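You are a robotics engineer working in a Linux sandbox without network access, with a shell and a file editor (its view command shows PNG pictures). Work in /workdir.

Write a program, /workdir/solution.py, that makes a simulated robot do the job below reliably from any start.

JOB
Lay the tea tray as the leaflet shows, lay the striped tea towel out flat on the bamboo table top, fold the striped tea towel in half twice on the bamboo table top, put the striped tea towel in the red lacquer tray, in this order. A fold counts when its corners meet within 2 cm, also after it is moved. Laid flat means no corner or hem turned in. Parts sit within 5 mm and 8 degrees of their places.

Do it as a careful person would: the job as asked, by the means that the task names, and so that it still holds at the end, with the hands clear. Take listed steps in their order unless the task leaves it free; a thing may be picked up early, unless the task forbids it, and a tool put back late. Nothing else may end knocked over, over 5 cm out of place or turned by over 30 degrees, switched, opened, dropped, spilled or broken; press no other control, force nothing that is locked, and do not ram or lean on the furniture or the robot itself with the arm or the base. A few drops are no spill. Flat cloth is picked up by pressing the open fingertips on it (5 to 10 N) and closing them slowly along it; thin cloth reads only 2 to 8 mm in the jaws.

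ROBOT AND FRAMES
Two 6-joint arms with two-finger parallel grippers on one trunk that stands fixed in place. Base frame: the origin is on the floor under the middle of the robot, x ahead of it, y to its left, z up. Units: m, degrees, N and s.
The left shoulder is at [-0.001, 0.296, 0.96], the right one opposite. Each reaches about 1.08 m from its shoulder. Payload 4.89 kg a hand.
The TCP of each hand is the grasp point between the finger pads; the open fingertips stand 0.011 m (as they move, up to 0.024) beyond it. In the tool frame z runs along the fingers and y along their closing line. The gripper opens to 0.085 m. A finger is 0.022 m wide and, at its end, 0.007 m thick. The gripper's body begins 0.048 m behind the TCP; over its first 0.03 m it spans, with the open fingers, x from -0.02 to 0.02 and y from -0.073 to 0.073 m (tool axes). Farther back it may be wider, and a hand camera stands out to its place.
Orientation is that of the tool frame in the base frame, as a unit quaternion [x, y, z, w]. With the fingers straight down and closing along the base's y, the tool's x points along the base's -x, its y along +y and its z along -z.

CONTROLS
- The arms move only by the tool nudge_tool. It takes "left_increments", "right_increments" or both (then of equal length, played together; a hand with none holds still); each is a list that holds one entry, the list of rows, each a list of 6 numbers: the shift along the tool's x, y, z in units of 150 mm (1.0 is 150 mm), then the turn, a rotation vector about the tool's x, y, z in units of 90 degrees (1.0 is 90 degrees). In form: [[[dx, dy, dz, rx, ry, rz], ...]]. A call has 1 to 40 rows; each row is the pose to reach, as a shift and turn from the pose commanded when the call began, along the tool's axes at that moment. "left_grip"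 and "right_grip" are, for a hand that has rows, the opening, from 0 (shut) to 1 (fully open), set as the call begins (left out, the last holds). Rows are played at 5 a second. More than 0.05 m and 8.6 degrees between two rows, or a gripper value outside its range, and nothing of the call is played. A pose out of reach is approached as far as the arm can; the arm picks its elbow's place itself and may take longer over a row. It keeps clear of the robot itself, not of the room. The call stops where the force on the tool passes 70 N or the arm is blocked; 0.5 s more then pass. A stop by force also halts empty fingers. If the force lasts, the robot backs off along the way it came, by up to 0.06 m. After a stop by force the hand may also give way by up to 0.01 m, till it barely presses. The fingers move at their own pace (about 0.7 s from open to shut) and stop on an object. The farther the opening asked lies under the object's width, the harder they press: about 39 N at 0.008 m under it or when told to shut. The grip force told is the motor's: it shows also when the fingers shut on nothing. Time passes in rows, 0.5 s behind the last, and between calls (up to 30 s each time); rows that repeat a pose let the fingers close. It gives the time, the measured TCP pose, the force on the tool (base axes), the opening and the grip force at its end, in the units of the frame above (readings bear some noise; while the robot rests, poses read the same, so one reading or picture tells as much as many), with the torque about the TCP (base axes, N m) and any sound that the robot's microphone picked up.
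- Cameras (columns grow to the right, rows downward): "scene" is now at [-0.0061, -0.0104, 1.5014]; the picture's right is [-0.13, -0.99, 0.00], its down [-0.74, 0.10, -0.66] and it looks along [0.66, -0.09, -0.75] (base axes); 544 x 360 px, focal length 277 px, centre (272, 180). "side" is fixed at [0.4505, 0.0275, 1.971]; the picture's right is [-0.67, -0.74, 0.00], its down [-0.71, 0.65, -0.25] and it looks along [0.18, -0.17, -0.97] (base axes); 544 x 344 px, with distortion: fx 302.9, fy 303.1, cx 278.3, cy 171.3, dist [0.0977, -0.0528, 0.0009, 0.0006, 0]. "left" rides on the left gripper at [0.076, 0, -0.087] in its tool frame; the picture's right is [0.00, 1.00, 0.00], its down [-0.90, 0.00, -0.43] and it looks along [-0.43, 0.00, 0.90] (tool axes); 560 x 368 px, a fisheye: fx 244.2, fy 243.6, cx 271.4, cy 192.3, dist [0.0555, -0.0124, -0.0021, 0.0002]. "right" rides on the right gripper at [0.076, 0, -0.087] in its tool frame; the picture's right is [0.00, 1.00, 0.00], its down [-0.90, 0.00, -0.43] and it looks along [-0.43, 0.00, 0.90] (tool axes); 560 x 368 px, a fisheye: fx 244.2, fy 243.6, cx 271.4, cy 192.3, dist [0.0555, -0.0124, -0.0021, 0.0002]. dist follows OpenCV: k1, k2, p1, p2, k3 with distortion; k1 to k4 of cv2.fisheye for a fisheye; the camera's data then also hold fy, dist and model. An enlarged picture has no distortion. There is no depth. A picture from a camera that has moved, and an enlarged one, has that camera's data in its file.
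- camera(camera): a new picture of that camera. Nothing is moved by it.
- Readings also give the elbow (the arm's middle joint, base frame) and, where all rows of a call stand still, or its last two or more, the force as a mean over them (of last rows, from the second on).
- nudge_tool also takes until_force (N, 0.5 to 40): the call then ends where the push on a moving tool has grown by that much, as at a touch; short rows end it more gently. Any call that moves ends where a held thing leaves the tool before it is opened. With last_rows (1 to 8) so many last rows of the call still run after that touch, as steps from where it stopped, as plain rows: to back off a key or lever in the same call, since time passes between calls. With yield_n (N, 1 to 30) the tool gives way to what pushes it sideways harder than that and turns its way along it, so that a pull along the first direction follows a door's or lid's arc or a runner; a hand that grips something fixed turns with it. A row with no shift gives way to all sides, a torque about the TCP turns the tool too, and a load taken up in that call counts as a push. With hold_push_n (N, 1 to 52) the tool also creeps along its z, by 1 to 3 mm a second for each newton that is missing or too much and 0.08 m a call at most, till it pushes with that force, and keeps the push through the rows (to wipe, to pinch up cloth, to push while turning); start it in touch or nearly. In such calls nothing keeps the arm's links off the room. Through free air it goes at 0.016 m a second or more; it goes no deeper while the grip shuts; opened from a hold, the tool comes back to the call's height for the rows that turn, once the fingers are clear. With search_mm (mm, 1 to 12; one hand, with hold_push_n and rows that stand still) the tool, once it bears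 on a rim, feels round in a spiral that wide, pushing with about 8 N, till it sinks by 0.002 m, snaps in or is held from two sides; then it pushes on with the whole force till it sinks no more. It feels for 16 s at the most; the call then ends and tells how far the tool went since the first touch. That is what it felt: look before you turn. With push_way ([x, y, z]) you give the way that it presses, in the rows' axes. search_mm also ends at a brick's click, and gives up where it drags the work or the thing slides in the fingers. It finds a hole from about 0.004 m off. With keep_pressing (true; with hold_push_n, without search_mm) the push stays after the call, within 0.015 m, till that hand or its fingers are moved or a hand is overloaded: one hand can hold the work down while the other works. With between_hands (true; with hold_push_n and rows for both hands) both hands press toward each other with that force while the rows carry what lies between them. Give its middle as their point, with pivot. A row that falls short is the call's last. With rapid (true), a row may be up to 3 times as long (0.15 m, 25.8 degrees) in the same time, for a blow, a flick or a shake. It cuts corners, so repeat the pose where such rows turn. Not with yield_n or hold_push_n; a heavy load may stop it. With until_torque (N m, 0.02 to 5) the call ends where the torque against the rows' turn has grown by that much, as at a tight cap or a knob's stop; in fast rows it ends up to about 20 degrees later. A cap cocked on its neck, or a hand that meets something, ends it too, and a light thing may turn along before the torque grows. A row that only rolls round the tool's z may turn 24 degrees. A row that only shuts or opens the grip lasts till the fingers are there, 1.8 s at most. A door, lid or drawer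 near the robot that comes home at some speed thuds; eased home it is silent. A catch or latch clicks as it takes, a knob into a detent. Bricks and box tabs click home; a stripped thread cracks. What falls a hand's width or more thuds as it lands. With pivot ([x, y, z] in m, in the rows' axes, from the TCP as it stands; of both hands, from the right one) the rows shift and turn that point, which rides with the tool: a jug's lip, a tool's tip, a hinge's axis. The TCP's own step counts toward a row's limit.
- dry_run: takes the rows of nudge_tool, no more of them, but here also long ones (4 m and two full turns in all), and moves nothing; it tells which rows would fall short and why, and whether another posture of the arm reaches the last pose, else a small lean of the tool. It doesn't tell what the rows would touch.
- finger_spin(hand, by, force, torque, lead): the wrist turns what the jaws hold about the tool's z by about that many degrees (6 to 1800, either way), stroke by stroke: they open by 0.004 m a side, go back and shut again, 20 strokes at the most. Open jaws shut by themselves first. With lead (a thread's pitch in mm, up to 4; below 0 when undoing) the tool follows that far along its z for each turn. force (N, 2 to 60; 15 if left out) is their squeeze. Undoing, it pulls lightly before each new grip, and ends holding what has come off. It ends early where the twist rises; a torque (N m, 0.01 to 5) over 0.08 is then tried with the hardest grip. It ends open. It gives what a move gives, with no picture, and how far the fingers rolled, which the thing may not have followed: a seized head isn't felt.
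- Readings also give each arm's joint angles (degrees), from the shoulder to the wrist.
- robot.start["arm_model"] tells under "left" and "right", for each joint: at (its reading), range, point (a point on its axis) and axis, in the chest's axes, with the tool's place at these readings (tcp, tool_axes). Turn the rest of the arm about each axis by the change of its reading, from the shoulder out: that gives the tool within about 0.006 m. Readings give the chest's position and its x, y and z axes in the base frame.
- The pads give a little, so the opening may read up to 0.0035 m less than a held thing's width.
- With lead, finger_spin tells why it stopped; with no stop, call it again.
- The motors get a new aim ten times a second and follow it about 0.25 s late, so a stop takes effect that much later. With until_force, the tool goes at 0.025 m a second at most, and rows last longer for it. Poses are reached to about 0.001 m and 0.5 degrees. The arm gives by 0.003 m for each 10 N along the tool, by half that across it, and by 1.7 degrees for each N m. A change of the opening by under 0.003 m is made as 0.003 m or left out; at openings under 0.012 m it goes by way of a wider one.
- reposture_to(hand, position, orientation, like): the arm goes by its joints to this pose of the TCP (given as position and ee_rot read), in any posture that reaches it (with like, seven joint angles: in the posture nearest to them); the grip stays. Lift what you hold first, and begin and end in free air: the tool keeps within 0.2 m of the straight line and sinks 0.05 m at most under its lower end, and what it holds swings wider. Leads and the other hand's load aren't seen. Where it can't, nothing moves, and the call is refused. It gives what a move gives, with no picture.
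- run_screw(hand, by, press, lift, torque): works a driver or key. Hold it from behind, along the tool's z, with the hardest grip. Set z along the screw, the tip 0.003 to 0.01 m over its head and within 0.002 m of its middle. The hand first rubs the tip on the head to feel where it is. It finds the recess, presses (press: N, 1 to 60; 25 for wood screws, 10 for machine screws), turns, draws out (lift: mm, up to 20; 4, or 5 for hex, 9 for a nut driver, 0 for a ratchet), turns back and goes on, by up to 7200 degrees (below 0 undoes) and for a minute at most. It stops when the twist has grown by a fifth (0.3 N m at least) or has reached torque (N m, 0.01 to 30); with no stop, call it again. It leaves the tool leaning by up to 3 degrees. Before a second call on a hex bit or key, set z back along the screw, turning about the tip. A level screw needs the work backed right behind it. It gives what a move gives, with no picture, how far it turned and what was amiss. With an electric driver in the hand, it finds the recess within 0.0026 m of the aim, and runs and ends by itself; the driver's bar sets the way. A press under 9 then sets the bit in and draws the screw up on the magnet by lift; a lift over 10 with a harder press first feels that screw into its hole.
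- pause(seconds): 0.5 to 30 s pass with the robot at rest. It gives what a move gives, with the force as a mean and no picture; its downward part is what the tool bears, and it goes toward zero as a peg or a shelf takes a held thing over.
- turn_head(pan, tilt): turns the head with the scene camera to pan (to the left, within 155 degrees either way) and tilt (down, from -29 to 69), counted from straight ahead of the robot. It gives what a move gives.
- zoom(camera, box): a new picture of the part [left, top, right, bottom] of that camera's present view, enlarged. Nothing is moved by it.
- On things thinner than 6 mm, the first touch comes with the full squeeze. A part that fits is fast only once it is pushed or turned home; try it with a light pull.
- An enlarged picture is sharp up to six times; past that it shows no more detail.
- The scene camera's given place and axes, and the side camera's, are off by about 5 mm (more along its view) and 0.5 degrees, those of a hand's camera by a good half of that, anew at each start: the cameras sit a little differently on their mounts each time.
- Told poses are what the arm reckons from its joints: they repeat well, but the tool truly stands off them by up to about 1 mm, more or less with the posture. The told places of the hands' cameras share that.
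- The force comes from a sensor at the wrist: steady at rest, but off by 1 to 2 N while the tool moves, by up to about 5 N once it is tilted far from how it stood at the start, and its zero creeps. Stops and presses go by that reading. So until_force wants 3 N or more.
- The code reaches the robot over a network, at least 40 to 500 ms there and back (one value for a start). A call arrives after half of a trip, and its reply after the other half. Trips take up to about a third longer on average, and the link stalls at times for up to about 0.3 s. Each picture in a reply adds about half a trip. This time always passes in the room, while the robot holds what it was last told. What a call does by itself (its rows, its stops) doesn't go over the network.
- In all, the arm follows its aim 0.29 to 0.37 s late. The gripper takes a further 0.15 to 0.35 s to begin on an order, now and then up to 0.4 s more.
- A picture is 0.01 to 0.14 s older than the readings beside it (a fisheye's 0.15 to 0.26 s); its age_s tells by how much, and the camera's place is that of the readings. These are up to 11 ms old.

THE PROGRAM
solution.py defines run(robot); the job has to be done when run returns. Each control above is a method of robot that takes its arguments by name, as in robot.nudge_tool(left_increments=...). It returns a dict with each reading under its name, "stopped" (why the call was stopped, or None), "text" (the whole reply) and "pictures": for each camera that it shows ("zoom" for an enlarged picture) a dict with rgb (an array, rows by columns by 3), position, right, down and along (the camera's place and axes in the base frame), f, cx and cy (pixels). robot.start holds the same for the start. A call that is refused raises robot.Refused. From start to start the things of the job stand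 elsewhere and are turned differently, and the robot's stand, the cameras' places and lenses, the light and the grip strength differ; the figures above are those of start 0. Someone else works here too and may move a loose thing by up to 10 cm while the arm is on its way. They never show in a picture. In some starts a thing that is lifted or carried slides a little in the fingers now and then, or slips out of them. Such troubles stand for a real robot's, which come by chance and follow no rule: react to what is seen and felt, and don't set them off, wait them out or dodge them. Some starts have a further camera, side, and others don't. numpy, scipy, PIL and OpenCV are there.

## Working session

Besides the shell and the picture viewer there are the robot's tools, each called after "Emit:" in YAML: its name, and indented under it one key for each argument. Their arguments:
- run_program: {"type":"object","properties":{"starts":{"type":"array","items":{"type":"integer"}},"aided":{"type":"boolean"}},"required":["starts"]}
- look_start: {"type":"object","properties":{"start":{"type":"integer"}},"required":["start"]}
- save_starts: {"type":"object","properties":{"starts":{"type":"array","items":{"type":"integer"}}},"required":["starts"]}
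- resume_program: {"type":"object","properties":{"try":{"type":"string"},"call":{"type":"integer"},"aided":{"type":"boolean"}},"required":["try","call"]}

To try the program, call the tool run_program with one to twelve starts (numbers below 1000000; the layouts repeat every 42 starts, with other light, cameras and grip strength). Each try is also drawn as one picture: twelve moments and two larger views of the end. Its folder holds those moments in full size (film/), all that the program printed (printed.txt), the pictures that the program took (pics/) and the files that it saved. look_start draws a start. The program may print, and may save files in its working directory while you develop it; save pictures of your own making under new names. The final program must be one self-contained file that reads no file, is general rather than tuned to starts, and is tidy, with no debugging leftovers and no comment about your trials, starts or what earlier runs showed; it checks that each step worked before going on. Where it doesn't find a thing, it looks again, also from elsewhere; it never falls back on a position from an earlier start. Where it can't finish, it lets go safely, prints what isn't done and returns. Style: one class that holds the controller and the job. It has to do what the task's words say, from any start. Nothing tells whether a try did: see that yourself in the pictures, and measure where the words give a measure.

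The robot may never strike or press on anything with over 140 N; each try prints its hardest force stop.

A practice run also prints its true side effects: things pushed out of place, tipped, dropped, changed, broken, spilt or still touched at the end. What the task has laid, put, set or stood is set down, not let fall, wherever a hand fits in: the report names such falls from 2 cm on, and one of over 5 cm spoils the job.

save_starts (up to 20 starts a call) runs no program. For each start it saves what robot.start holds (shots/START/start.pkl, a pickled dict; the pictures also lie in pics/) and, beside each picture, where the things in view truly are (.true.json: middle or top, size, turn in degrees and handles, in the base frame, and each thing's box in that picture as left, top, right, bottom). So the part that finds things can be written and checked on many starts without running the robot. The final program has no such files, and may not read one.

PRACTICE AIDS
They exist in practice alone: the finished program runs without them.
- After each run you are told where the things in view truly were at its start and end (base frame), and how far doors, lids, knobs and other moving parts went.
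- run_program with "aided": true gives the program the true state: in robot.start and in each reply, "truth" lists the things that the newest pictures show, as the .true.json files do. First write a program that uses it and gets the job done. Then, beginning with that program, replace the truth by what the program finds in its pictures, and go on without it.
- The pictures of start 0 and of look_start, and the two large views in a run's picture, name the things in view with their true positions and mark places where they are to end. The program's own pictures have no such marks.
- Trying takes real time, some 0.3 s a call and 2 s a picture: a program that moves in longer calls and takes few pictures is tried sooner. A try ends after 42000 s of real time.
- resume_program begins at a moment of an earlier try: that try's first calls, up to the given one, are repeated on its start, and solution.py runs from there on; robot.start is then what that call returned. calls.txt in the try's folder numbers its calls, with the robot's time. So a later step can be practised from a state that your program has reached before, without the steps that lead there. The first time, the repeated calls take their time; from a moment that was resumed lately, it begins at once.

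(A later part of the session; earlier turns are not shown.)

```bash
cd /workdir && cat src/50_tea.py; cat dev/util.py; ls runs | tail -14; ls runs/090_start300
```

```text
    # ---------------------------------------------------------------- the workplace

    def off_wall(self, hand, p, opening=OPEN):
        """The pose, moved away from the wall if it lies too near it."""
        for _ in range(3):
            room = self.wall_room(hand, p, opening)
            if room is None or room > WALL_MARGIN / 2:
                break
            p = p + vec(0, WALL_MARGIN - room, 0, 0, 0, 0)
        return p

    def in_reach(self, hand, p):
        """The pose, leaning as little more as the arm's reach requires."""
        outward = unit(p[:2] - self.arm[hand]["point"][0][:2])
        leaning = (p + vec(0, 0, 0, 0, more * outward) for more in sorted(range(-40, 41, 5), key=abs))
        return next((q for q in leaning if self.wall_room(hand, q) is not None), p)

    def route(self, hand, target, height=TRAVEL):
        """A way for an empty hand: up to a safe height, across, and down."""
        ends = [self.in_reach(hand, vec(p[:2], max(p[2], height), p[3:])) for p in (self.at(hand), target)]
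        across = [self.off_wall(hand, self.in_reach(hand, p), self.opening(hand)) for p in np.linspace(*ends, 7)[1:-1]]
        return [ends[0], *across, ends[1], target]

    def travel(self, targets, height=TRAVEL, **how):
        stopped = self.move({h: self.route(h, p, height) for h, p in targets.items()}, hold=1, **how)
        if stopped:
            raise RuntimeError(f"a hand was stopped on its way ({stopped})")

    def find_workplace(self):
        """Finds the table's edges, the leaflet and the tea tray, and how the right camera sits."""
        self.travel({"left": LEFT_REST, "right": pose((0.6, -0.3, 1.1))})
        for attempt, (x, y) in enumerate(((0.6, -0.3), (0.5, -0.3), (0.7, -0.3), (0.55, -0.2), (0.6, -0.35), (0.45, -0.25))):
            self.travel({"right": self.leaned("right", vec(x, y, 1.1))})
            rough = find_table(self.look("right"))
            if None in rough:
                continue
            self.front, self.wall = rough
            pic = self.overview(attempt)
            tray = find_tea_tray(pic)
            fitted = tray is not None and fit_mount([self.view_tray(tray, yaw) for yaw in (-75, 0, 75)], tray)
            if not fitted:
                continue
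            pic = remounted(pic, fitted[0])
            edges = find_table(pic)
            if None not in edges and np.abs(np.subtract(edges, rough)).max() < 0.02:
                (self.mount["right"], self.tray), (self.front, self.wall) = fitted, edges
                self.back = find_leaflet(pic, self.tray[0] + TRAY_HALF[1])
                return
        raise RuntimeError("the table's edges and the tea tray were not found")

    def view_tray(self, tray, yaw):
        spot = on_tray(tray, (0.015, 0), TRAY_TOP)[0]
        self.travel({"right": self.leaned("right", spot + vec(0.03 * towards(yaw), 0.15), yaw)}, grip=OPEN)
        return self.look("right", spot, 0.12)

    def overview(self, attempt=0):
        """A picture of the table's right half, each further attempt from another place."""
        offset = ((0, 0), (-0.04, 0.12), (0.04, -0.05), (0, 0.25))[attempt % 4]
        self.travel({"right": self.leaned("right", vec(vec(self.front + 0.2, self.wall + 0.26) + offset, 1.07))},
                    grip=OPEN)
        return self.look("right")

    def sightings(self, pic):
        return find_parts(pic, vec(self.front, self.back - 0.02, self.wall, self.wall + 0.9))

    def loose_parts(self, pic):
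        """The parts that aren't seated, each with its foot on the table, on the tray or in a recess."""
        parts = []
        for kind, foot in self.sightings(pic):
            sunk = raised(pic, foot, RECESS_FLOOR)
            if norm(on_tray(self.tray, RECESSES, RECESS_FLOOR) - sunk).min() < 0.006:
                foot = sunk
            elif self.over_tea_tray(sunk):
                foot = raised(pic, foot, TRAY_TOP)
            if all(norm((foot - seat)[:2]) > 0.02 for seat in self.seated.values()):
                parts.append((kind, foot))
        return parts

    def over_tea_tray(self, points):
        return (np.abs((points[..., :2] - self.tray[:2]) @ rot(Z, self.tray[2])[:2, :2]) < TRAY_HALF).all(-1)

    def fixtures(self, loose=()):
        """How high the tea tray, the leaflet, the seated parts and some loose ones stand."""
        points = map_points()
        layers = [TRAY_TOP * self.over_tea_tray(points), np.clip(2 * (points[..., 0] - self.back), 0, 0.3)]
        for kind, foot in [*loose, *((PLACES[slot][0], foot) for slot, foot in self.seated.items())]:
            top = foot[2] - TABLE + PARTS[kind]["height"]
            layers.append(top * (norm(points[..., :2] - foot[:2]) < PARTS[kind]["radius"]))
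        for middle, radius in teapot_limbs(self.seated[0], self.tray[2]) if 0 in self.seated else []:
            layers.append((middle[2] + radius - TABLE) * (norm(points[..., :2] - middle[:2]) < radius))
        return TABLE + np.max(layers, axis=0)

    def height_map(self, pic, without):
        """How high things stand on the table, leaving out the part whose foot is given."""
        points = map_points()
        tone, seen = sample(pic, points)
        made = materials(tone)
        teal = grown(made["teal"] & seen & (points[..., 0] > self.front), -1)
        cloth = grown(teal, 6) & ~made["wood"]
        heap = cloth * np.minimum(0.015 + MAP_STEP * ndimage.distance_transform_edt(cloth), 0.08)
        lacquer = 0.02 * grown(grown(made["red"] & seen, -16), 18)
        loose = [part for part in self.loose_parts(pic) if norm(part[1][:2] - without[:2]) > 0.02]
        return np.maximum(self.fixtures(loose), TABLE + np.maximum(heap, lacquer))

    # ---------------------------------------------------------------- the tea tray

    def lay_tea_tray(self):
        """Brings each part to its place, again and again till it is seen to sit there."""
        misses = 0
        for _ in range(30):
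            wide = self.overview(misses // 2)
            rough = find_tea_tray(wide, self.sightings(wide), self.tray)
            if misses or len(self.seated) == len(PLACES) or rough is None or tray_shift(rough, self.tray) > 0.009:
                self.inspect_tray(self.tray if rough is None else rough)
            slot = min(set(range(len(PLACES))) - set(self.seated), default=None)
            if slot is None:
                return
            misses = 0 if self.set_part(slot, wide, misses) else misses + 1
            if misses > 8:
                break
        raise RuntimeError(f"the {PLACES[slot][0]} could not be set in its place")

    def set_part(self, slot, wide, attempt):
        try:
            found = self.locate(slot, wide, attempt)
            return found and self.transfer(slot, *found) and self.sits(slot)
        except RuntimeError as trouble:
            print(f"Taking the {PLACES[slot][0]} anew: {trouble}.")
            self.put_part_down()
            return False

    def put_part_down(self):
        """Lowers whatever the right hand holds till it stands, and lets go."""
        if self.now["right_gripper_force"] > 5:
            self.go("right", self.shifted("right", -0.2 * Z), speed=0.025, until_force=3.5)
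            self.set_grip(["right"], self.opening("right") + GRIP_PLAY, hold=3)

    def inspect_tray(self, rough):
        """Measures anew where the tea tray stands, and which parts sit in their places on it."""
        pics = [self.view_tray(rough, yaw) for yaw in (-20, 60)]
        marks, recesses = {}, {}
        for pic in pics:
            recesses.update(find_recesses(pic, rough))
            for slot, (kind, recess, _) in enumerate(PLACES):
                foot = measure_part(pic, kind, place_of(rough, slot), 0.008)
                if foot is not None:
                    marks[recess] = foot
        marks = recesses if len(recesses) > 1 else {**marks, **recesses}
        if len(marks) > 1 and tray_shift(fit_tray(rough, marks), self.tray) > (0.001 if marks is recesses else 0.004):
            self.tray = fit_tray(rough, marks)
        self.seated = {}
        for slot in range(len(PLACES)):
            any(self.sits(slot, pic) for pic in pics)

    def place(self, slot):
        return self.seated[0] + LID_SEAT * Z if slot == 1 and 0 in self.seated else place_of(self.tray, slot)

    def locate(self, slot, wide, attempt):
        """A loose part for a place: its foot, its spout's heading if it has one, and the things round it.
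        A cup that leans on the tray can't be measured exactly, but it has to go before another one comes."""
        kind = PLACES[slot][0]
        wanted = sum(k == kind and s not in self.seated for s, (k, _, _) in enumerate(PLACES))
        loose = [foot for k, foot in self.loose_parts(wide) if k == kind][:wanted + attempt]
        loose.sort(key=lambda foot: norm(foot[:2] - self.tray[:2]))
        loose.insert(0 if attempt and kind == "cup" else len(loose), self.place(slot))
        for rough in loose:
            spot = vec(rough[0] + 0.02, max(rough[1], self.wall + 0.12), TRAVEL)
            self.travel({"right": self.leaned("right", spot)}, grip=OPEN)
            near = self.look("right", rough + 0.02 * Z, 0.1)
            foot = measure_part(near, kind, rough, 0.02)
            if foot is None and kind == "cup" and self.over_tea_tray(rough):
                foot = next((p for k, p in self.loose_parts(near) if k == kind and norm(p - rough) < 0.025), None)
            if foot is not None:
                heights = self.height_map(wide, foot)
                return foot, self.spout_heading(near, foot) if kind == "teapot" else None, heights
        return None

    def spout_heading(self, pic, foot):
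        """Where spout and handle look too much alike, a view from their side tells them apart."""
        spout, lead = find_spout([pic], foot)
        if lead < 40:
            yaw = wrap(spout + 90, 180)
            spot = vec(foot[:2] - 0.04 * towards(yaw), TRAVEL)
            self.travel({"right": self.leaned("right", np.maximum(spot, (0, self.wall + 0.13, 0)), yaw)})
            spout, _ = find_spout([pic, self.look("right", foot + 0.03 * Z, 0.1)], foot)
        return spout

    def sits(self, slot, pic=None):
        """Tells whether a part is seen in its place, and notes it."""
        kind, place = PLACES[slot][0], self.place(slot)
        pic = pic or self.look("right", place + 0.02 * Z, 0.08)
        foot, play = measure_part(pic, kind, place, 0.008), max(PARTS[kind]["play"], 0.0036)
        if foot is None and kind == "teapot":
            lid, play = find_knob(pic, place + LID_SEAT * Z, 0.01), 2 * play
            foot = None if lid is None else lid - LID_SEAT * Z
        if foot is None or norm(foot - place) > play or kind == "cup" and cup_leans(pic, foot):
            return False
        if kind == "teapot" and abs(wrap(find_spout([pic], foot)[0] - self.tray[2], 180)) > 5.5:
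            return False
        self.seated[slot] = foot
        return True

    def plan_transfer(self, kind, foot, spout, heights, place, turn):
        """The poses in which to take and to set down a part; turn None leaves its heading free."""
        opening = PARTS[kind]["grip"][0] + GRIP_PLAY
        yaws = range(-165, 166, 15) if spout is None else [
            wrap(spout + side + off) for side in (0, 180) for off in range(-40, 41, 10)]
        for margin, higher in ((0.010, 0), (0.005, 0), (0.005, 0.012 * (kind != "lid")), (0.0025, 0)):
            ground, plans = widened(heights, margin), []

            def fits(p):
                hull = p[:3] + hand_hull(opening) @ axes(p).T
                return ((hull[:, 2] > map_height(ground, hull) + 0.001).all()
                        and self.possible("right", p, opening, min(WALL_MARGIN, 2 * margin)))

            for tilt in range(-55, 31, 5):
                takes = [p for p in (hold_pose(kind, foot, yaw, tilt, higher) for yaw in yaws) if fits(p)]
                if turn is None:
                    sets = [p for p in (hold_pose(kind, place, yaw, tilt, higher) for yaw in yaws) if takes and fits(p)]
                    pairs = [(a, b) for a in takes for b in sets]
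                else:
                    pairs = [(a, hold_pose(kind, place, wrap(a[3] + turn), tilt, higher)) for a in takes]
                    pairs = [(a, b) for a, b in pairs if fits(b)]
                for a, b in pairs:
                    askew = 0 if spout is None else abs(wrap(a[3] - spout, 180))
                    cost = abs(tilt + 5) + max(tilt, 0) + abs(a[3] - b[3]) / 8 + abs(a[3] - 30) / 15 + askew / 3
                    plans.append((cost, a, b))
            if plans:
                return min(plans, key=lambda plan: plan[0])[1:]
        return None

    def plan_stopover(self, kind, foot, spout, heights, turn):
        """A free spot away from the wall where a part can be set down and taken anew, with the poses for it."""
        spots = grid((self.front + 0.17, self.wall + 0.35), (0.12, 0.24), 0.015, TABLE).reshape(-1, 3)
        for room in (0.085, 0.07):
            free = spots[map_height(widened(heights, room), spots) < TABLE + 0.002]
            cost = norm(free - foot) + 3 * np.maximum(self.wall + 0.22 - free[:, 1], 0)
            for spot in free[np.argsort(cost)[:6:2]]:
                for share in (1, 0.7, 0.4) if turn else (1,):
                    plan = self.plan_transfer(kind, foot, spout, heights, spot, turn and turn * share)
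                    if plan:
                        return spot, plan
        raise RuntimeError(f"the {kind} stands where the hand can't take it")

    def transfer(self, slot, foot, spout, heights):
        """Moves a part toward its place; tells whether it was set down there.
        One that sits badly on the tray may be leaning, so it is first stood on the table."""
        kind, place = PLACES[slot][0], self.place(slot)
        width = PARTS[kind]["grip"][0]
        turn = None if spout is None else wrap(self.tray[2] - spout)
        goal, plan = place, None if foot[2] > TABLE + 0.01 else self.plan_transfer(kind, foot, spout, heights, place, turn)
        if plan is None:
            goal, plan = self.plan_stopover(kind, foot, spout, heights, turn)
        take, put = plan
        put = put - pose(vec(PARTS[kind]["drift"] * unit(put[4:]), 0))
        done = (self.take_part(kind, foot, take)
                and self.carry_part(kind, take[:3] - foot, put, goal, heights)
                and self.set_part_down(kind, put))
        self.set_grip(["right"], width + GRIP_PLAY)
        self.go("right", self.shifted("right", 0.03 * Z), self.shifted("right", (0, 0.003, 0.08)), speed=0.1, hold=1)
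        return done and goal is place

    def take_part(self, kind, foot, take):
        width = PARTS[kind]["grip"][0]
        self.travel({"right": above(take, 0.055)}, grip=width + GRIP_PLAY)
        exact = measure_part(self.look("right", foot + PARTS[kind]["ring"][1] * Z, 0.05), kind, foot, 0.008)
        if exact is not None:
            take = take + pose(exact - foot)
        elif foot[2] < TABLE + 0.01:
            return False
        self.go("right", above(take, PARTS[kind]["height"] - PARTS[kind]["low"] + 0.005), speed=0.1)
        if self.go("right", take, speed=0.025, until_force=5):
            return False
        self.set_grip(["right"], width - 0.011, hold=4)
        return self.holds(kind)

    def holds(self, kind):
        return abs(self.opening("right") + 0.0015 - PARTS[kind]["grip"][0]) < 0.006

    def carry_part(self, kind, reach, put, goal, heights):
        """Carries the held part upright to just above its goal, low and round what is in the way."""
        start, width = self.at("right"), PARTS[kind]["grip"][0]
        origin = start[:3] - reach
        under_part, under_hand = widened(heights, PARTS[kind]["radius"] + 0.012), widened(heights, 0.012)
        under_limbs = widened(heights, 0.07) - 0.012 if kind == "teapot" else under_part
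        turns = np.linspace(0, put[3] - start[3], 31)
        bends = grid((origin + goal) / 2, 0.12, 0.03, TABLE).reshape(-1, 3)
        bends = np.maximum(bends, (self.front + 0.04, min(origin[1], goal[1]), 0))
        tracks = [np.vstack([np.linspace(origin, b, 16), np.linspace(b, goal, 16)[1:]]) for b in bends]
        track = min(tracks, key=lambda t: norm(np.diff(t[:, :2], axis=0))
                    @ (1 + 100 * (map_height(under_part, t[1:]) - TABLE)))
        path = []
        for spot, turn in zip(track, turns):
            R = rot(Z, turn)
            p = pose(vec(spot[:2], TABLE) + R @ reach, start[3] + turn, R[:2, :2] @ start[4:])
            p = self.off_wall("right", p, width)
            hull, spot = p[:3] + hand_hull(width) @ axes(p).T, p[:3] - R @ reach
            p[2] += 0.012 + max(map_height(under_part, spot) - TABLE, map_height(under_limbs, spot) - TABLE,
                                (map_height(under_hand, hull) - hull[:, 2]).max())
            path.append(p)
        path = np.array(path)
        along = vec(0, np.cumsum(norm(np.diff(path[:, :2], axis=0))))
        path[:, 2] = (path[:, 2] - np.abs(along - along[:, None])).max(1)
        stopped = self.go("right", vec(start[:2], path[0, 2], start[3:]), *path, above(put, HOVER), speed=0.055, hold=1)
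        return not stopped and self.holds(kind)

    def set_part_down(self, kind, put):
        """Lowers the part into its seat; if it won't sink, feels round for the deepest spot."""
        aims = [put + pose(PARTS[kind]["play"] * rot(Z, put[3]) @ (ahead, aside, 0))
                for ahead, aside in ((0, 0), (1, 0), (-1, 0), (0, 1), (0, -1), (2, 0), (-2, 0))]
        heights = []
        for aim in aims:
            heights.append(self.lower_part(aim, rise=0.007 if heights else 0))
            if not self.holds(kind) or heights[-1] < put[2] + 0.002:
                break
        else:
            self.lower_part(aims[np.argmax(np.array(heights) < min(heights) + 0.0015)], rise=0.007)
        return self.holds(kind)

    def lower_part(self, aim, rise):
        """Lowers the hand at a pose till the part touches; tells how high the hand then is."""
        lifted = self.shifted("right", rise * Z)
        self.go("right", lifted, vec(aim[:2], lifted[2], aim[3:]), speed=0.03, hold=1)
        self.go("right", above(aim, -0.03), speed=0.007, until_force=3.5)
        return self.at("right")[2]
import glob, json, pickle, sys
sys.path.insert(0,'/workdir/dev')
from montage import montage
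from PIL import Image
for f in sorted(glob.glob('/workdir/src/[0-3]*.py')): exec(compile(open(f).read(),f,'exec'))
np.set_printoptions(precision=4, suppress=True, linewidth=200)
def truth(i):
    T={}
    for f in glob.glob(f'/workdir/shots/{i}/pics/*.true.json'):
        for t in json.load(open(f))['things']: T[t['name'],tuple(t.get('centre',t.get('top')))]=t
    return list(T.values())
def prep(pic):
    pic['tone']=toned(pic['rgb'],pic['mask']); return pic
def startpic(i,h):
    st=pickle.load(open(f'/workdir/shots/{i}/start.pkl','rb')); pic=st['pictures'][h]
    pic['mask']=unhidden(pic,np.array(st[h+'_position'])+finger_blocks(st[h+'_gripper_width'])@Rotation.from_quat(st[h+'_ee_rot']).as_matrix().T) if h!='scene' else np.ones(pic['rgb'].shape[:2],np.uint8)
    return prep(pic)
def filepic(f):
    pic={k:(np.array(v) if isinstance(v,list) else v) for k,v in json.load(open(f.replace('.png','.json'))).items()}
    pic['rgb']=np.array(Image.open(f).convert('RGB')); pic['mask']=np.ones(pic['rgb'].shape[:2],np.uint8)
    return prep(pic)
def disp(tone,seen=None):
    im=np.clip(tone*np.array([190,150,95]),0,255).astype(np.uint8)
    if seen is not None: im[~seen]=im[~seen]//2+np.array([60,0,60],np.uint8)
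    return im
def flip(im): return np.ascontiguousarray(im[::-1,::-1])
def lookpic(f):
    p=pickle.load(open(f,'rb')); im=cv2.imdecode(p.pop('png'),cv2.IMREAD_UNCHANGED); p['rgb']=np.ascontiguousarray(im[...,:3]); p['mask']=np.ascontiguousarray(im[...,3]); p['file']=f
    return prep(p)
def looks(pat,tag=None):
    out=[]
    for f in sorted(glob.glob(f'/workdir/runs/{pat}/**/look*.pkl',recursive=True)):
        p=lookpic(f)
        if tag is None or p['tag']==tag: out.append(p)
    return out
def drawview(pic,view,marks=(),truthc=None):
    tone,seen=sample(pic,view['points']); im=np.ascontiguousarray(disp(tone,seen)); o=view['points'][0,0,:2]
    px=lambda p:tuple(np.round((np.asarray(p)[:2]-o)/VIEW_STEP).astype(int)[::-1].tolist())
    im[view['towel']&~grown(view['towel'],-1)]=(255,255,0)
    tips=find_tips(view)
    for t,d,f in tips: cv2.line(im,px(t),px(t+.026*d),(255,0,0) if f<1 else (0,0,255),1)
    for c in truthc if truthc is not None else []: cv2.circle(im,px(c),3,(255,0,255),1)
    for m in marks: cv2.circle(im,px(m),2,(0,255,0),-1)
    im=flip(im)
    for t,d,f in tips:
        u=px(t); cv2.putText(im,'%.1f'%f,(im.shape[1]-u[0]+3,im.shape[0]-u[1]),0,.35,(0,0,0),1)
    return im
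088_start33
089_start33
090_start300
090_start33
090_start339
090_start342
090_start378
090_start380
090_start405
090_start479
090_start520
090_start531
090_start551
090_start86
calls.txt
film
film.png
log.txt
look003.pkl
look005.pkl
look007.pkl
look009.pkl
look011.pkl
look013.pkl
look015.pkl
look018.pkl
pics
printed.txt
solution.py
state011.pkl
```

```bash
cd /workdir && sed -n 1,290p src/60_cloth.py
```

```text
    # ---------------------------------------------------------------- handling cloth

    def rest(self, hand):
        spot = vec(self.front + 0.05, self.wall + 0.54 + 0.35 * SIDE[hand], 1.0)
        if norm(self.tip(hand) - spot) > 0.03:
            self.travel({hand: self.leaned(hand, spot)})

    def look_down(self, centre, height, radius):
        """An enlarged picture of a spot on the table, from the right camera that high over it."""
        self.rest("left")
        spot = vec(centre[0] + 0.076 - 0.1 * height, centre[1], TABLE + height - 0.1)
        self.travel({"right": self.leaned("right", spot)}, TABLE + 0.11, grip=OPEN)
        return self.look("right", vec(centre, TABLE), radius)

    def survey(self):
        """The towel as it lies; if it isn't on the free strip, it is sought round about."""
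        for x, y in ((0.2, 0.03), (0.25, 0.22), (0.3, -0.15), (0.1, 0.1)):
            centre = vec(self.front + x, self.lane + y)
            view = towel_view(self.look_down(centre, 0.47, 0.31), centre, 0.31, self.front, self.back)
            if covered(view) > 0.08:
                return view
        raise RuntimeError("the towel was not found")

    def find_red_tray(self):
        """Finds the red tray, and the middle of the free strip between it and the tea tray."""
        for x, y in ((0.22, 0.68), (0.15, 0.66), (0.3, 0.68), (0.22, 0.6)):
            centre = vec(self.front + x, self.wall + y)
            found = find_red_tray(self.look_down(centre, 0.45, 0.31), centre)
            if found:
                middle, turn = self.red_tray = found
                self.lane = (self.tray[1] + TRAY_HALF[0] + middle[1] - np.abs(towards(90 - turn)) @ RED_TRAY / 2) / 2
                return found
        raise RuntimeError("the red tray was not found")

    def obstacles(self):
        """How high things stand that the fingers must keep off; beyond the table's edge they can't press."""
        points = map_points()
        rim = np.abs(depth_in(self.red_tray, points) - 0.003) < 0.003
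        low = np.maximum(RED_RIM * rim, 0.004 * (points[..., 0] < self.front - 0.012))
        return widened(np.maximum(self.fixtures(), TABLE + low), 0.007)

    def pinch_pose(self, hand, spot, ridge, yaw=0.0, tilt=0.0, opening=PINCH, askew=0):
        """The pose that pinches up a ridge with that heading, as near to a yaw and a tilt as can be, or None."""
        ground, yaw = self.obstacles(), yaw + wrap(ridge - yaw, 180)
        swept = np.vstack([hand_hull(width) for width in np.linspace(0, opening, 3)])
        changes = [(turn, more) for turn in range(-askew, askew + 1, 15) for more in range(-40, 41, 10)
                   if abs(tilt + more) < 46 and abs(yaw + turn) < 170]
        for turn, more in sorted(changes, key=lambda change: np.hypot(1.5 * change[0], change[1])):
            lean = towards(yaw + turn) * (tilt + more)
            place = spot + towards(ridge) * 0.012 * abs(turn) / 45 + 0.008 * unit(lean)
            p = tip_pose(vec(place, TABLE + 0.002), yaw + turn, lean, opening)
            hull = p[:3] + swept @ axes(p).T
            if ((hull[:, 2] > map_height(ground, hull)).all() and self.possible(hand, above(p, 0.03), opening)
                    and self.posture(hand, above(p, 0.03))[2] < CRAMPED):
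                return p
        return None

    def corner_pose(self, hand, tip, along, inward, yaw):
        """The pose that pinches a ridge along one hem of a corner, or else in some other way."""
        for ridge, across in ((along, inward), (inward, along)):
            p = self.pinch_pose(hand, tip + 0.018 * ridge + 0.03 * across, heading(ridge), yaw)
            if p is not None:
                return p
        return self.end_pose(hand, tip, unit(along + inward), yaw)

    def end_pose(self, hand, tip, inward, yaw):
        """The pose that gathers up an end of the towel, whatever its shape."""
        return self.pinch_pose(hand, tip + 0.028 * inward, heading(inward), yaw, 10, askew=45)

    def can_take(self, poses):
        return all(p is not None for p in poses.values()) and self.gap_between(poses) > 0.015

    def hover(self, poses, opening):
        if any(p is None for p in poses.values()):
            raise RuntimeError("the towel lies where the fingers can't get at it")
        self.travel({h: above(p, 0.03) for h, p in poses.items()}, TABLE + 0.1, grip=opening)

    def press(self, poses, force, **how):
        self.move({h: [above(p, 0.002)] for h, p in poses.items()}, speed=0.05)
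        self.set_grip(poses, None, hold=6, hold_push_n=force, **how)

    def lift_off(self, hands, by=0.05 * Z, speed=0.1):
        self.move({h: [self.in_reach(h, self.shifted(h, by))] for h in hands}, speed)

    def ease_off(self, hands):
        """Lifts fingertips that have pressed on cloth, slowly, so that it doesn't cling to them."""
        self.lift_off(hands, 0.014 * Z, speed=0.007)
        self.lift_off(hands, 0.03 * Z)

    def let_go(self, hands):
        self.set_grip(hands, 0.05, hold=4)
        self.lift_off(hands)

    def pinch(self, poses, opening=PINCH):
        """Presses the open fingertips on the cloth, shuts them along it and lifts it a little.
        A hand that gets none tries again; if one loses it, it is laid back."""
        self.hover(poses, opening)
        empty = poses
        for _ in range(2):
            self.press(empty, 8)
            self.set_grip(empty, 0, hold=5, hold_push_n=8)
            empty = {h: p for h, p in empty.items() if h not in self.holding()}
            if not empty:
                self.lift_off(poses, speed=0.12)
                break
            self.move({h: [above(p, 0.012)] for h, p in empty.items()}, speed=0.05, hold=1)
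            self.set_grip(empty, opening, hold=3)
        if set(poses) <= set(self.holding()):
            return
        self.move({h: [above(p, 0.012)] for h, p in poses.items()}, speed=0.05, hold=1)
        self.let_go(poses)
        raise RuntimeError("the fingers got no hold of the towel")

    def holding(self, layers=1):
        return [h for h in HANDS if layers * LAYER < self.opening(h) < 0.018]

    def carry(self, paths, speed=0.2, **how):
        stopped = self.move(paths, speed, **how)
        if set(paths) - set(self.holding()):
            raise RuntimeError("the towel has left the fingers")
        if stopped and "until_force" not in how:
            raise RuntimeError(f"the towel was held up ({stopped})")

    def side_by_side(self, track, span, yaws):
        return {h: [self.leaned(h, spot + SIDE[h] * span / 2 * Y, yaws[h], opening=0) for spot in track] for h in HANDS}

    def hang_taut(self, spot, longest, yaws):
        """Lifts the towel between both hands and draws it taut; tells how far apart they then are."""
        apart = self.tip("left") - self.tip("right")
        span = np.clip(norm(apart), 0.14, longest) - 0.015
        halfway = (apart + span * Y) / 2
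        bulge = pose((span * unit(halfway) - halfway) / 2)
        self.carry({h: [(self.at(h) + end) / 2 + SIDE[h] * bulge, end]
                    for h, (end,) in self.side_by_side([spot], span, yaws).items()}, hold=2)
        self.carry(self.side_by_side([spot], longest, yaws), speed=0.008 + (longest - span) / 25, until_force=3.5)
        return self.tip("left")[1] - self.tip("right")[1] - 0.005

    def put_towel_down(self):
        """Lays whatever hangs in the fingers in a streak on the free strip, and lets go."""
        hands = self.holding()
        if not hands:
            return
        for hand in set(HANDS) - set(hands):
            self.let_go([hand])
            self.rest(hand)
        middle = np.mean([self.tip(h) for h in hands], axis=0)
        depth = min(0.26, 0.71 - self.front) if "left" in hands else 0.26
        streak = -vec(depth, STREAK[hands[0]] if len(hands) == 1 else 0, 0)
        end = vec(self.front + 0.11, self.lane + 0.56 * streak[1], TABLE + 0.015)
        track = laying_track(end, unit(streak), norm(streak), 0)
        lifted = [vec(spot[:2], TABLE + (0.48 if len(hands) == 1 else 0.35)) for spot in (middle, track[0])]
        self.move({h: [self.leaned(h, spot + (self.tip(h) - middle) * (1, 1, 0), self.at(h)[3], opening=0)
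                       for spot in (*lifted, *track)] for h in hands}, speed=0.15)
        self.let_go(hands)

    def recover(self, trouble):
        """Frees the hands after a step has failed, and looks for the red tray unless the towel hides it."""
        print(f"Taking the towel anew: {trouble}.")
        self.put_towel_down()
        with contextlib.suppress(RuntimeError):
            self.find_red_tray()

    # ---------------------------------------------------------------- spreading the towel

    def spread_towel(self, lying):
        """Looks at the towel and works on it, again and again till it lies flat; gives its corners."""
        done, allowed = [lying], STANDING
        for _ in range(30):
            view = self.survey()
            sheet = lies_as(view, TOWEL, 0.012, 0.035)
            gaps = np.zeros(4) if sheet is None else corner_gaps(view, sheet)
            curled = np.flatnonzero(gaps > (max(0.0077, 0.0005 * len(done)) if done[-1] == "stroked" else CURLED))
            standing = sheet is not None and self.seeming_jut(sheet[1]) > allowed
            if sheet is not None and len(curled) == 0 and not standing:
                return sheet
            allowed += 0.008 * standing
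            try:
                if done[-1] == "doubled":
                    self.put_leaflet_back(view)
                if len(curled) and done[-1] != "stroked" and not standing:
                    done.append("stroked")
                    for k in curled:
                        self.stroke_out(sheet, k, 0.022 + 2 * gaps[k])
                else:
                    done.append(self.open_further(view, done, turn_over=sheet is not None))
            except RuntimeError as trouble:
                done.append("shaken")
                self.recover(trouble)
        raise RuntimeError("the towel would not lie flat")

    def seeming_jut(self, corner):
        """How far the far right corner seems to jut out from low over the towel, as it does if it stands up."""
        yaw = -65
        spot = vec(corner - 0.075 * towards(yaw), TABLE + 0.045)
        self.travel({"right": self.leaned("right", spot, yaw, 35 * towards(yaw))}, TABLE + 0.11, grip=OPEN)
        return reach_beyond(self.look("right", vec(corner, TABLE), 0.06), corner, self.back)

    def put_leaflet_back(self, view):
        """If the towel has dragged the leaflet into the free strip, pushes its foot back to where it stood."""
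        paper = view["points"][view["paper"] & (view["points"][..., 1] > self.lane - 0.13)]
        if paper[:, 0].min(initial=np.inf) > self.back - 0.025:
            return
        foot = paper[paper[:, 0].argmin()]
        start, end = (self.leaned("right", vec(x, foot[1] - 0.025, TABLE + 0.006), opening=0)
                      for x in (foot[0] - 0.03, self.back - 0.008))
        self.hover({"right": start}, 0)
        self.go("right", start, end, until_force=8)
        self.lift_off(["right"], 0.04 * (Z - X))

    def open_further(self, view, done, turn_over):
        """Takes the towel by the best hold that it offers and lays it anew; tells how it was laid.
        The edge that trailed last is the cleanest; taken by its near edge, the towel is drawn in face down."""
        drawn = done[-1] == "drawn"
        ends = edge_ends(view, -X if drawn or turn_over else X) if lies_open(view) else None
        whole = ends and norm(ends["left"][0] - ends["right"][0]) > TOWEL[1] - (0.05 if drawn else 0.025)
        if whole and drawn:
            self.lay_flat(self.take_edge(ends))
            return "flat"
        if whole and done[-5:].count("flat") < 2:
            yaws = self.take_edge(ends)
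        else:
            yaws = done[-1] == "doubled" and self.take_short_edge(view)
        if yaws:
            self.draw_over_edge(yaws)
            return "drawn"
        if done[-1] == "doubled":
            ends_free = covered(view) > 0.56 and done[-2] != "doubled"
        else:
            ends_free = (done[-1] in ("heaped", "drawn") or done[-4:] == 2 * ["shaken", "trailed"]
                         or extent(view) > (0.38 if done[-1] == "folded" else 0.34))
        if ends_free and self.take_ends(view, slant=(0, 0.15, -0.15)[done.count("doubled") % 3]):
            self.lay_doubled()
            return "doubled"
        trailed = done[-1] in ("doubled", "shaken")
        if trailed:
            self.take_outermost(view, 45 if done[-1] == "shaken" else 90 * (-1) ** len(done), 0.01)
        else:
            self.take_top_layer(view)
        self.put_towel_down()
        return "trailed" if trailed else "shaken"

    def take_outermost(self, view, way, inset):
        """Pinches the towel with one hand, as far out toward a heading as can be, that far inside its outline."""
        depth = VIEW_STEP * ndimage.distance_transform_edt(view["towel"])
        cloth = view["points"][depth > min(inset, 0.8 * depth.max())][:, :2]
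        for spot in cloth[np.argsort(-cloth @ towards(way))][::150]:
            hand = "left" if spot[1] > self.lane + (0.23 if spot[0] < self.front + 0.15 else 0.15) else "right"
            p = self.pinch_pose(hand, spot, way, askew=90)
            if p is not None:
                self.rest(OTHER[hand])
                self.pinch({hand: p})
                return hand
        raise RuntimeError("the towel lies where it can't be pinched")

    def take_top_layer(self, view):
        """Pinches one layer alone if it can, so that the folds fall open when it is lifted."""
        for way in (135, 45, -45) if covered(view) > 0.4 else (45, 135, -45):
            if self.holding():
                self.let_go(self.holding())
            if self.opening(self.take_outermost(view, way, 0.035)) < 0.0028:
                return

    def take_ends(self, view, slant):
        """Pinches two ends of the towel that lie far apart, whatever its shape; tells whether it could.
        The slant favours one diagonal, so that a hem that was caught doubled hangs free the next time."""
        line, own = outline(view)
        line = line[own & (line[:, 0] > self.front + 0.015)]
        if len(line) == 0:
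            return False
        pairs = [{h: end_of(view, line, SIDE[h] * towards(way)) for h in HANDS} for way in range(30, 166, 15)]
        spans = np.array([ends["left"][0] - ends["right"][0] for ends in pairs])
        for k in np.argsort(slant * spans[:, 0] - norm(spans), kind="stable"):
            turn = wrap(heading(spans[k]) - 90)
            poses = {h: self.end_pose(h, *pairs[k][h], np.clip(turn - 75 * SIDE[h], -100, 100)) for h in HANDS}
            if abs(turn) < 95 and self.can_take(poses):
                self.pinch(poses)
                return True
        return False

    def lay_doubled(self):
        """Lays the towel down doubled along the line between the hands, so that a corner trails."""
        yaws, depth = {h: -90 * SIDE[h] for h in HANDS}, TOWEL.prod() / norm(TOWEL)
        track = laying_track(vec(self.front + 0.07, self.lane, TABLE + 0.015), -X, depth, 0.05)
        span = self.hang_taut(track[0] + (-0.08, 0.06, 0.07), norm(TOWEL) - 0.05, yaws)
        # A wide span passes left of the tea tray, and ends right of a red tray that stands near the edge.
        back = np.interp(self.red_tray[0][0] - self.front, (0.22, 0.26), (2, 1))
        aside = max(span / 2 - 0.16, 0) * (1 - back * LAYING ** 2)
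        self.carry(self.side_by_side(track + np.outer(aside, Y), span, yaws), speed=0.15)
        self.let_go(HANDS)
```

```bash
cd /workdir && sed -n 290,545p src/60_cloth.py; cat src/90_run.py
```

```text
        self.let_go(HANDS)

    def take_short_edge(self, view):
        """Pinches a corner and the far end of its short edge; gives the yaws that square it up, or None."""
        for hand, tip, along, inward, end in short_edges(view):
            turn = wrap(-90 * SIDE[hand] - heading(along))
            yaws = {h: np.clip(-45 * SIDE[h] - turn, -70, 70) for h in HANDS}
            poses = {hand: self.corner_pose(hand, tip, inward, along, yaws[hand]),
                     OTHER[hand]: self.end_pose(OTHER[hand], *end, yaws[OTHER[hand]])}
            if abs(turn) < 110 and self.can_take(poses):
                self.pinch(poses)
                return {h: np.clip(p[3] + turn, -140, 140) for h, p in poses.items()}
        return None

    def take_edge(self, ends):
        """Pinches both corners of an edge; gives the hands' yaws that square it up."""
        for order in (1, -1):
            poses = {h: self.corner_pose(h, tip, *hems[::order], -89 * SIDE[h]) for h, (tip, *hems) in ends.items()}
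            if self.can_take(poses):
                self.pinch(poses)
                return {h: poses[h][3] + wrap(-90 * SIDE[h] - heading(end[1])) for h, end in ends.items()}
        raise RuntimeError("the towel's edge lies where the hands can't get at it")

    def draw_over_edge(self, yaws):
        """Lets the towel hang in front of the table and draws it in over the edge, which smooths it."""
        edge = vec(self.front, self.lane, TABLE)
        span = self.hang_taut(edge + (0.1, 0, 0.37), TOWEL[1] - 0.03, yaws)
        track = edge + [(-0.05, 0, 0.36), (-0.05, 0, 0.15), (0.06, 0, 0.04), (0.2, 0, 0.025), (0.345, 0, 0.015)]
        self.carry(self.side_by_side(track, span, yaws), speed=0.15)
        self.let_go(HANDS)

    def lay_flat(self, yaws):
        """Lays the towel out toward the robot, lets the held hem unroll over the table's edge and slides it in."""
        edge = vec(self.front, self.lane, TABLE)
        track = [*laying_track(edge + (0.04, 0, 0.02), -X, 0.3, 0.04), edge + (-0.008, 0, 0.018)]
        span = self.hang_taut(edge + (0.25, 0, 0.36), TOWEL[1] - 0.03, yaws)
        self.carry(self.side_by_side([track[0] + 0.03 * Z], span, yaws), speed=0.12, hold=3)
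        self.carry(self.side_by_side(track, span, yaws), speed=0.15, hold=1)
        self.let_go(HANDS)
        poses = {h: self.leaned(h, edge + (0.34, 0.11 * SIDE[h], 0.001), -60 * SIDE[h], opening=0) - pose(0.09 * X)
                 for h in HANDS}
        self.hover(poses, 0)
        self.press(poses, 5)
        room = min(0.08, self.back - self.front - 0.318)
        self.move({h: [self.shifted(h, room * X)] for h in HANDS}, speed=0.05, hold=2, hold_push_n=5)
        self.ease_off(HANDS)

    def stroke_out(self, sheet, k, length, folded=False):
        """Strokes a corner outward with the shut fingertips, while the other hand holds the towel down."""
        hand, other = HANDS if k > 1 else HANDS[::-1]
        top, inset, lean = (TABLE + 0.0045, 0.04, 15) if folded else (TABLE + 0.001, 0.06, 0)
        outward = unit(unit(sheet[k] - sheet[k - 1]) + unit(sheet[k] - sheet[k - 3]))
        corner = self.leaned(hand, vec(sheet[k], top + 0.0035), wrap(heading(outward) + 90, 180), opening=0)
        start, end = (corner - pose(vec(inside * outward, 0)) for inside in (length, 0.006))
        pin = self.leaned(other, vec(sheet[k - 2] + inset * outward, top), -60 * SIDE[other], lean * outward, 0)
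        self.hover({hand: start, other: pin}, 0)
        self.press({other: pin}, 7, keep_pressing=True)
        self.go(hand, start, speed=0.04, hold=2)
        self.go(hand, end, speed=0.02, hold=1)
        self.set_grip([hand], None, hold=6, hold_push_n=6)
        self.ease_off(HANDS)

    # ---------------------------------------------------------------- folding the towel

    def first_fold(self, sheet):
        """Pinches the towel at both ends of its middle line and lifts it till the halves hang together.
        They are drawn in over the table's edge, behind fingertips that lean like a brush."""
        ends = {"left": sheet[2:].mean(0) + (0.003, 0), "right": sheet[:2].mean(0) + (0.0025, 0)}
        ridge = unit(ends["left"] - ends["right"])
        self.pinch({h: self.pinch_pose(h, ends[h] - 0.02 * SIDE[h] * ridge, heading(ridge), -90 * SIDE[h], 0, CREASE)
                    for h in HANDS}, CREASE)
        span, edge = norm(self.tip("left") - self.tip("right")) - 0.001, vec(self.front, self.lane, TABLE)
        track = ((0.18, 0.19, 0), (-0.06, 0.2, 0), (-0.06, 0.08, 0),
                 (0.04, 0.035, 10), (0.12, 0.02, 25), (0.2, 0.006, BRUSH))
        paths = {h: [self.leaned(h, edge + (x, SIDE[h] * span / 2, z), -90 * SIDE[h], -lean * X[:2], 0)
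                     for x, z, lean in track] for h in HANDS}
        self.carry({h: path[:2] for h, path in paths.items()}, speed=0.12, hold=3)
        self.carry({h: path[2:] for h, path in paths.items()}, speed=0.1)
        self.slip_off(HANDS, 0.03 * (Z + X))
        return self.folded(HALVED)

    def slide(self, spot, yaw, track):
        """Presses open fingertips on the towel at a spot, and leads them through places and turns.
        They hold it best when they stand upright."""
        track = np.vstack([vec(spot, 0), track])
        for hand, tilt in (("left", 0), ("right", 0), ("left", 10), ("left", 20)):
            path = [tip_pose(vec(x, y, TABLE + 0.005), yaw + turn, tilt * towards(yaw + turn), OPEN)
                    for x, y, turn in track]
            if all(self.possible(hand, above(p, 0.03)) for p in path):
                break
        self.rest(OTHER[hand])
        self.hover({hand: path[0]}, OPEN)
        self.press({hand: path[0]}, 9)
        sunk = self.at(hand)[2] - path[0][2]
        self.go(hand, *(above(p, sunk) for p in path[1:]), speed=0.05, turn=25, hold=1, hold_push_n=9)
        self.ease_off([hand])

    def turn_to_edge(self, sheet, size, sense, side):
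        """Gives the folded towel a quarter turn, and slides it till its near end juts over the table's edge.
        Yields its corners when it lies so; if that end is missed, it is slid there anew."""
        turn = 90 + 92 * sense - heading(sheet[2:].sum(0) - sheet[:2].sum(0))
        lengths = norm(sheet[[2, 3]] - sheet[[1, 0]])[::-sense, None]
        track = ((0.16, self.lane, 0.33), (0.18, self.lane, 0.67), (0.17, side, 1))
        self.slide(sheet.mean(0), -25 - 45 * sense, [(self.front + x, y, share * turn) for x, y, share in track])
        sheet = self.folded(size, slack=0.03, blunt=0.016)
        for tolerance in (0.005, 0.007, 0.01, 0.013):
            end, turn = sheet[[0, 3]].mean(0), -heading(sheet[1] + sheet[2] - sheet[0] - sheet[3])
            self.slide(end + 0.07 * towards(-turn), -turn, [(self.front + 0.069 - JUT, side, turn)])
            sheet = self.jutting(size, lengths)
            if np.abs(sheet[[0, 3], 0] + JUT - self.front).max() < tolerance:
                yield sheet
                sheet = self.jutting(size, lengths)
        raise RuntimeError("the towel's end could not be taken at the table's edge")

    def jutting(self, size, lengths):
        """The towel's corners at the table's edge. The near ones droop, so they are reckoned from the far ones."""
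        sheet = self.folded(size, slack=0.04, blunt=0.04)
        sheet[[0, 3]] = sheet[[1, 2]] + lengths * unit(sheet[0] + sheet[3] - sheet[1] - sheet[2])
        return sheet

    def scoop_poses(self, hand, widest, side, best, leaning, lower=-1):
        """The poses that lead the lower finger down beside a jutting corner, under it, and up with it."""
        for lean, way in [(leaning - less, best - SIDE[hand] * off) for less in (0, 5) for off in range(0, 19, 2)]:
            # A hand that has to lean over the table keeps its knuckle above it.
            poses, deepest = [], -0.01 if abs(way) > 92 else -np.inf
            for inside, height, share in SCOOPING:
                spot, opening = vec(self.front, side - inside * SIDE[hand], TABLE + max(height, deepest)), share * widest
                p = pose(spot, way + 90 * lower, lean * towards(way))
                p = p - pose(axes(p) @ (0, lower * opening / 2, fingertip(opening)))
                hull = p[:3] + hand_hull(opening) @ axes(p).T
                lowest = hull[hull[:, 2] < TABLE + 0.003]
                poses.append(p + pose((self.front - 0.002 - lowest[:, 0].max()) * X))
            if all(self.possible(hand, p, PINCH) for p in [above(poses[0], 0.06), *poses]):
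                return poses
        raise RuntimeError(f"the {hand} hand can't reach under the towel's end")

    def scoop(self, corners, widest, layers):
        """Takes jutting corners by their faces, and tells whether it got them with all their layers.
        One hand shuts before the other, which might else draw the cloth out of it."""
        poses = {h: self.scoop_poses(h, widest, *how) for h, how in corners.items()}
        self.travel({h: way[0] for h, way in poses.items()}, TABLE + 0.1, grip=widest)
        for hands, stage in [(poses, k) for k in range(1, 6)] + [([h], k) for h in poses for k in (6, 7)]:
            step, share = {h: [poses[h][stage]] for h in hands}, SCOOPING[stage][2]
            # Cloth that settles between the closing fingers may stop a move once.
            if all(self.move(step, 0.05, grip=share * widest, hold=1 if share else 3) for _ in range(2)):
                raise RuntimeError("a hand was stopped at the table's edge")
        if set(poses) <= set(self.holding(layers)):
            return True
        self.move({h: [way[3], way[0]] for h, way in poses.items()}, 0.03, grip=widest)
        return False

    def second_fold(self, sheet, skew):
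        """Takes one end of the towel by its corners and turns it over like a page, then smooths the loose corners.
        The skew is how much longer one diagonal of the flat towel was; the outermost corner is then another one."""
        for sheet in self.turn_to_edge(sheet, HALVED[::-1], -1, self.lane + 0.04):
            corners = {"left": sheet[3] - (0, 0.006), "right": sheet[0]}
            if self.scoop({h: (corner[1], *SCOOP[h]) for h, corner in corners.items()}, 0.066, layers=2):
                break
        half, paths = (self.tip("left")[1] - self.tip("right")[1]) / 2 - 0.001, {}
        for hand, (way, lean) in SCOOP.items():
            start = self.tip(hand) - 0.003 * SIDE[hand] * Y
            end = vec(sheet[1:3].mean(0) + SIDE[hand] * half * unit(sheet[2] - sheet[1]), TABLE + 0.006)
            end[:2] += corners[hand][0] - start[0] + 0.006 + 0.45 * skew, -0.0025
            held, last = vec(way - 90, lean * towards(way)), vec(TURNED[hand], 0, -BRUSH * SIDE[hand])
            paths[hand] = [self.leaned(hand, start + share * (end - start) + (0, -SIDE[hand] * slack, height), yaw, lean, 0)
                           for share, height, rolled, slack, flatter in PAGE
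                           for yaw, *lean in [held + rolled * (last - held) - flatter * SIDE[hand] * Z]]
        self.carry(paths, speed=0.1, hold=1)
        self.set_grip(HANDS, 0.02, hold=4)
        self.move({h: [self.shifted(h, (0, 0.032 * SIDE[h], 0.008))] for h in HANDS}, speed=0.05)
        self.stroke_out(self.folded(QUARTERED[::-1], blunt=(0.013, 0.016, 0.025, 0.013)), 2, 0.052, folded=True)
        return self.folded(QUARTERED[::-1], blunt=(0.013, 0.016, 0.013, 0.013))

    def slip_off(self, hands, by):
        """Opens the fingers just enough to leave a fold lying, and draws them away."""
        self.move({h: [self.shifted(h, 0.007 * Z)] for h in hands}, speed=0.01, grip=0.022, hold=4)
        self.lift_off(hands, by, speed=0.06)

    def folded(self, size, **tolerances):
        sheet = lies_as(self.survey(), size, **tolerances)
        if sheet is None:
            raise RuntimeError("the fold came out uneven")
        return sheet

    def put_in_tray(self, sheet):
        """Takes the folded towel where its corners meet and draws it low over the rim, so that it never hangs.
        It trails like a cart, and so comes square in the tray at the end of a pull along the diagonal."""
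        for attempt, sheet in enumerate(self.turn_to_edge(sheet, QUARTERED, 1, self.lane)):
            self.find_red_tray()
            self.rest("right")
            deeper = 0.009 if attempt else 0.004
            if self.scoop({"left": (sheet[3, 1] - deeper, -45, 40, 1)}, OPEN, layers=4):
                break
        middle, turn = self.red_tray
        yaw, goal = self.at("left")[3], vec(middle, TABLE) + rot(Z, turn) @ (0.05, 0.068 - deeper, 0.013)
        spots, swings = min((trailing_track(self.tip("left"), goal, turn + way) for way in range(38, 58, 2)),
                            key=lambda track: abs(track[1][-1] - turn + 87))
        path = [self.leaned("left", spot, yaw + swing, BRUSH * towards(yaw + swing - 90), 0)
                for spot, swing in zip(spots, swings)]
        self.carry({"left": path}, speed=0.06, turn=25, hold=1)
        self.slip_off(["left"], vec(0.025 * towards(turn + 45), 0.035))
        self.settle_in_tray()

    def settle_in_tray(self):
        """Sees that the towel lies folded within the tray, and slides it to the middle if it hangs over the rim."""
        for _ in range(3):
            middle = self.red_tray[0]
            pic = self.look_down(middle - (0, 0.08), 0.45, 0.25)
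            view = towel_view(pic, middle, 0.2, self.front, height=RED_FLOOR + 0.004)
            sheet = lies_as(view, QUARTERED[::-1], blunt=(0.013, 0.016, 0.0085, 0.013), over=(0.007, 0.012))
            if sheet is None:
                break
            middle, turn = self.red_tray = find_red_tray(pic, middle) or self.find_red_tray()
            if depth_in(self.red_tray, sheet).min() > -0.003:
                return
            spin = turn + 90 - heading(sheet[2:].sum(0) - sheet[:2].sum(0))
            self.slide(sheet.mean(0), 0, [vec(middle + 0.008 * unit(middle - sheet.mean(0)), spin)])
        raise RuntimeError("the towel came to lie untidily in the tray")

    # ---------------------------------------------------------------- the job

    def put_towel_away(self):
        self.find_red_tray()
        for lying in ["heaped"] + 9 * ["folded"]:
            try:
                flat = self.spread_towel(lying)
                skew = norm(flat[0] - flat[2]) - norm(flat[1] - flat[3])
                return self.put_in_tray(self.second_fold(self.first_fold(flat), skew))
            except RuntimeError as trouble:
                self.recover(trouble)
            if self.now["time_s"] > PATIENCE:
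                break
        raise RuntimeError("the towel would not stay neatly folded")

    def work(self):
        """Does the steps in their order; where one can't be finished, lets go and says what isn't done."""
        steps = (("finding the table and the tea tray", self.find_workplace, self.put_part_down),
                 ("laying the tea tray", self.lay_tea_tray, self.put_part_down),
                 ("spreading and folding the towel into the red tray", self.put_towel_away, self.put_towel_down),
                 ("seeing that the tea tray is still laid", self.lay_tea_tray, self.put_part_down))
        troubles = (RuntimeError, self.robot.Refused)
        for number, (_, step, let_go) in enumerate(steps):
            try:
                step()
            except troubles as trouble:
                print(f"Stopped, as {trouble}. Not done: {'; '.join(name for name, _, _ in steps[number:])}.")
                with contextlib.suppress(*troubles):
                    let_go()
                break
        for hand in HANDS if self.tray is not None else ():
            with contextlib.suppress(*troubles):
                self.rest(hand)


def run(robot):
    TeaJob(robot).work()
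```

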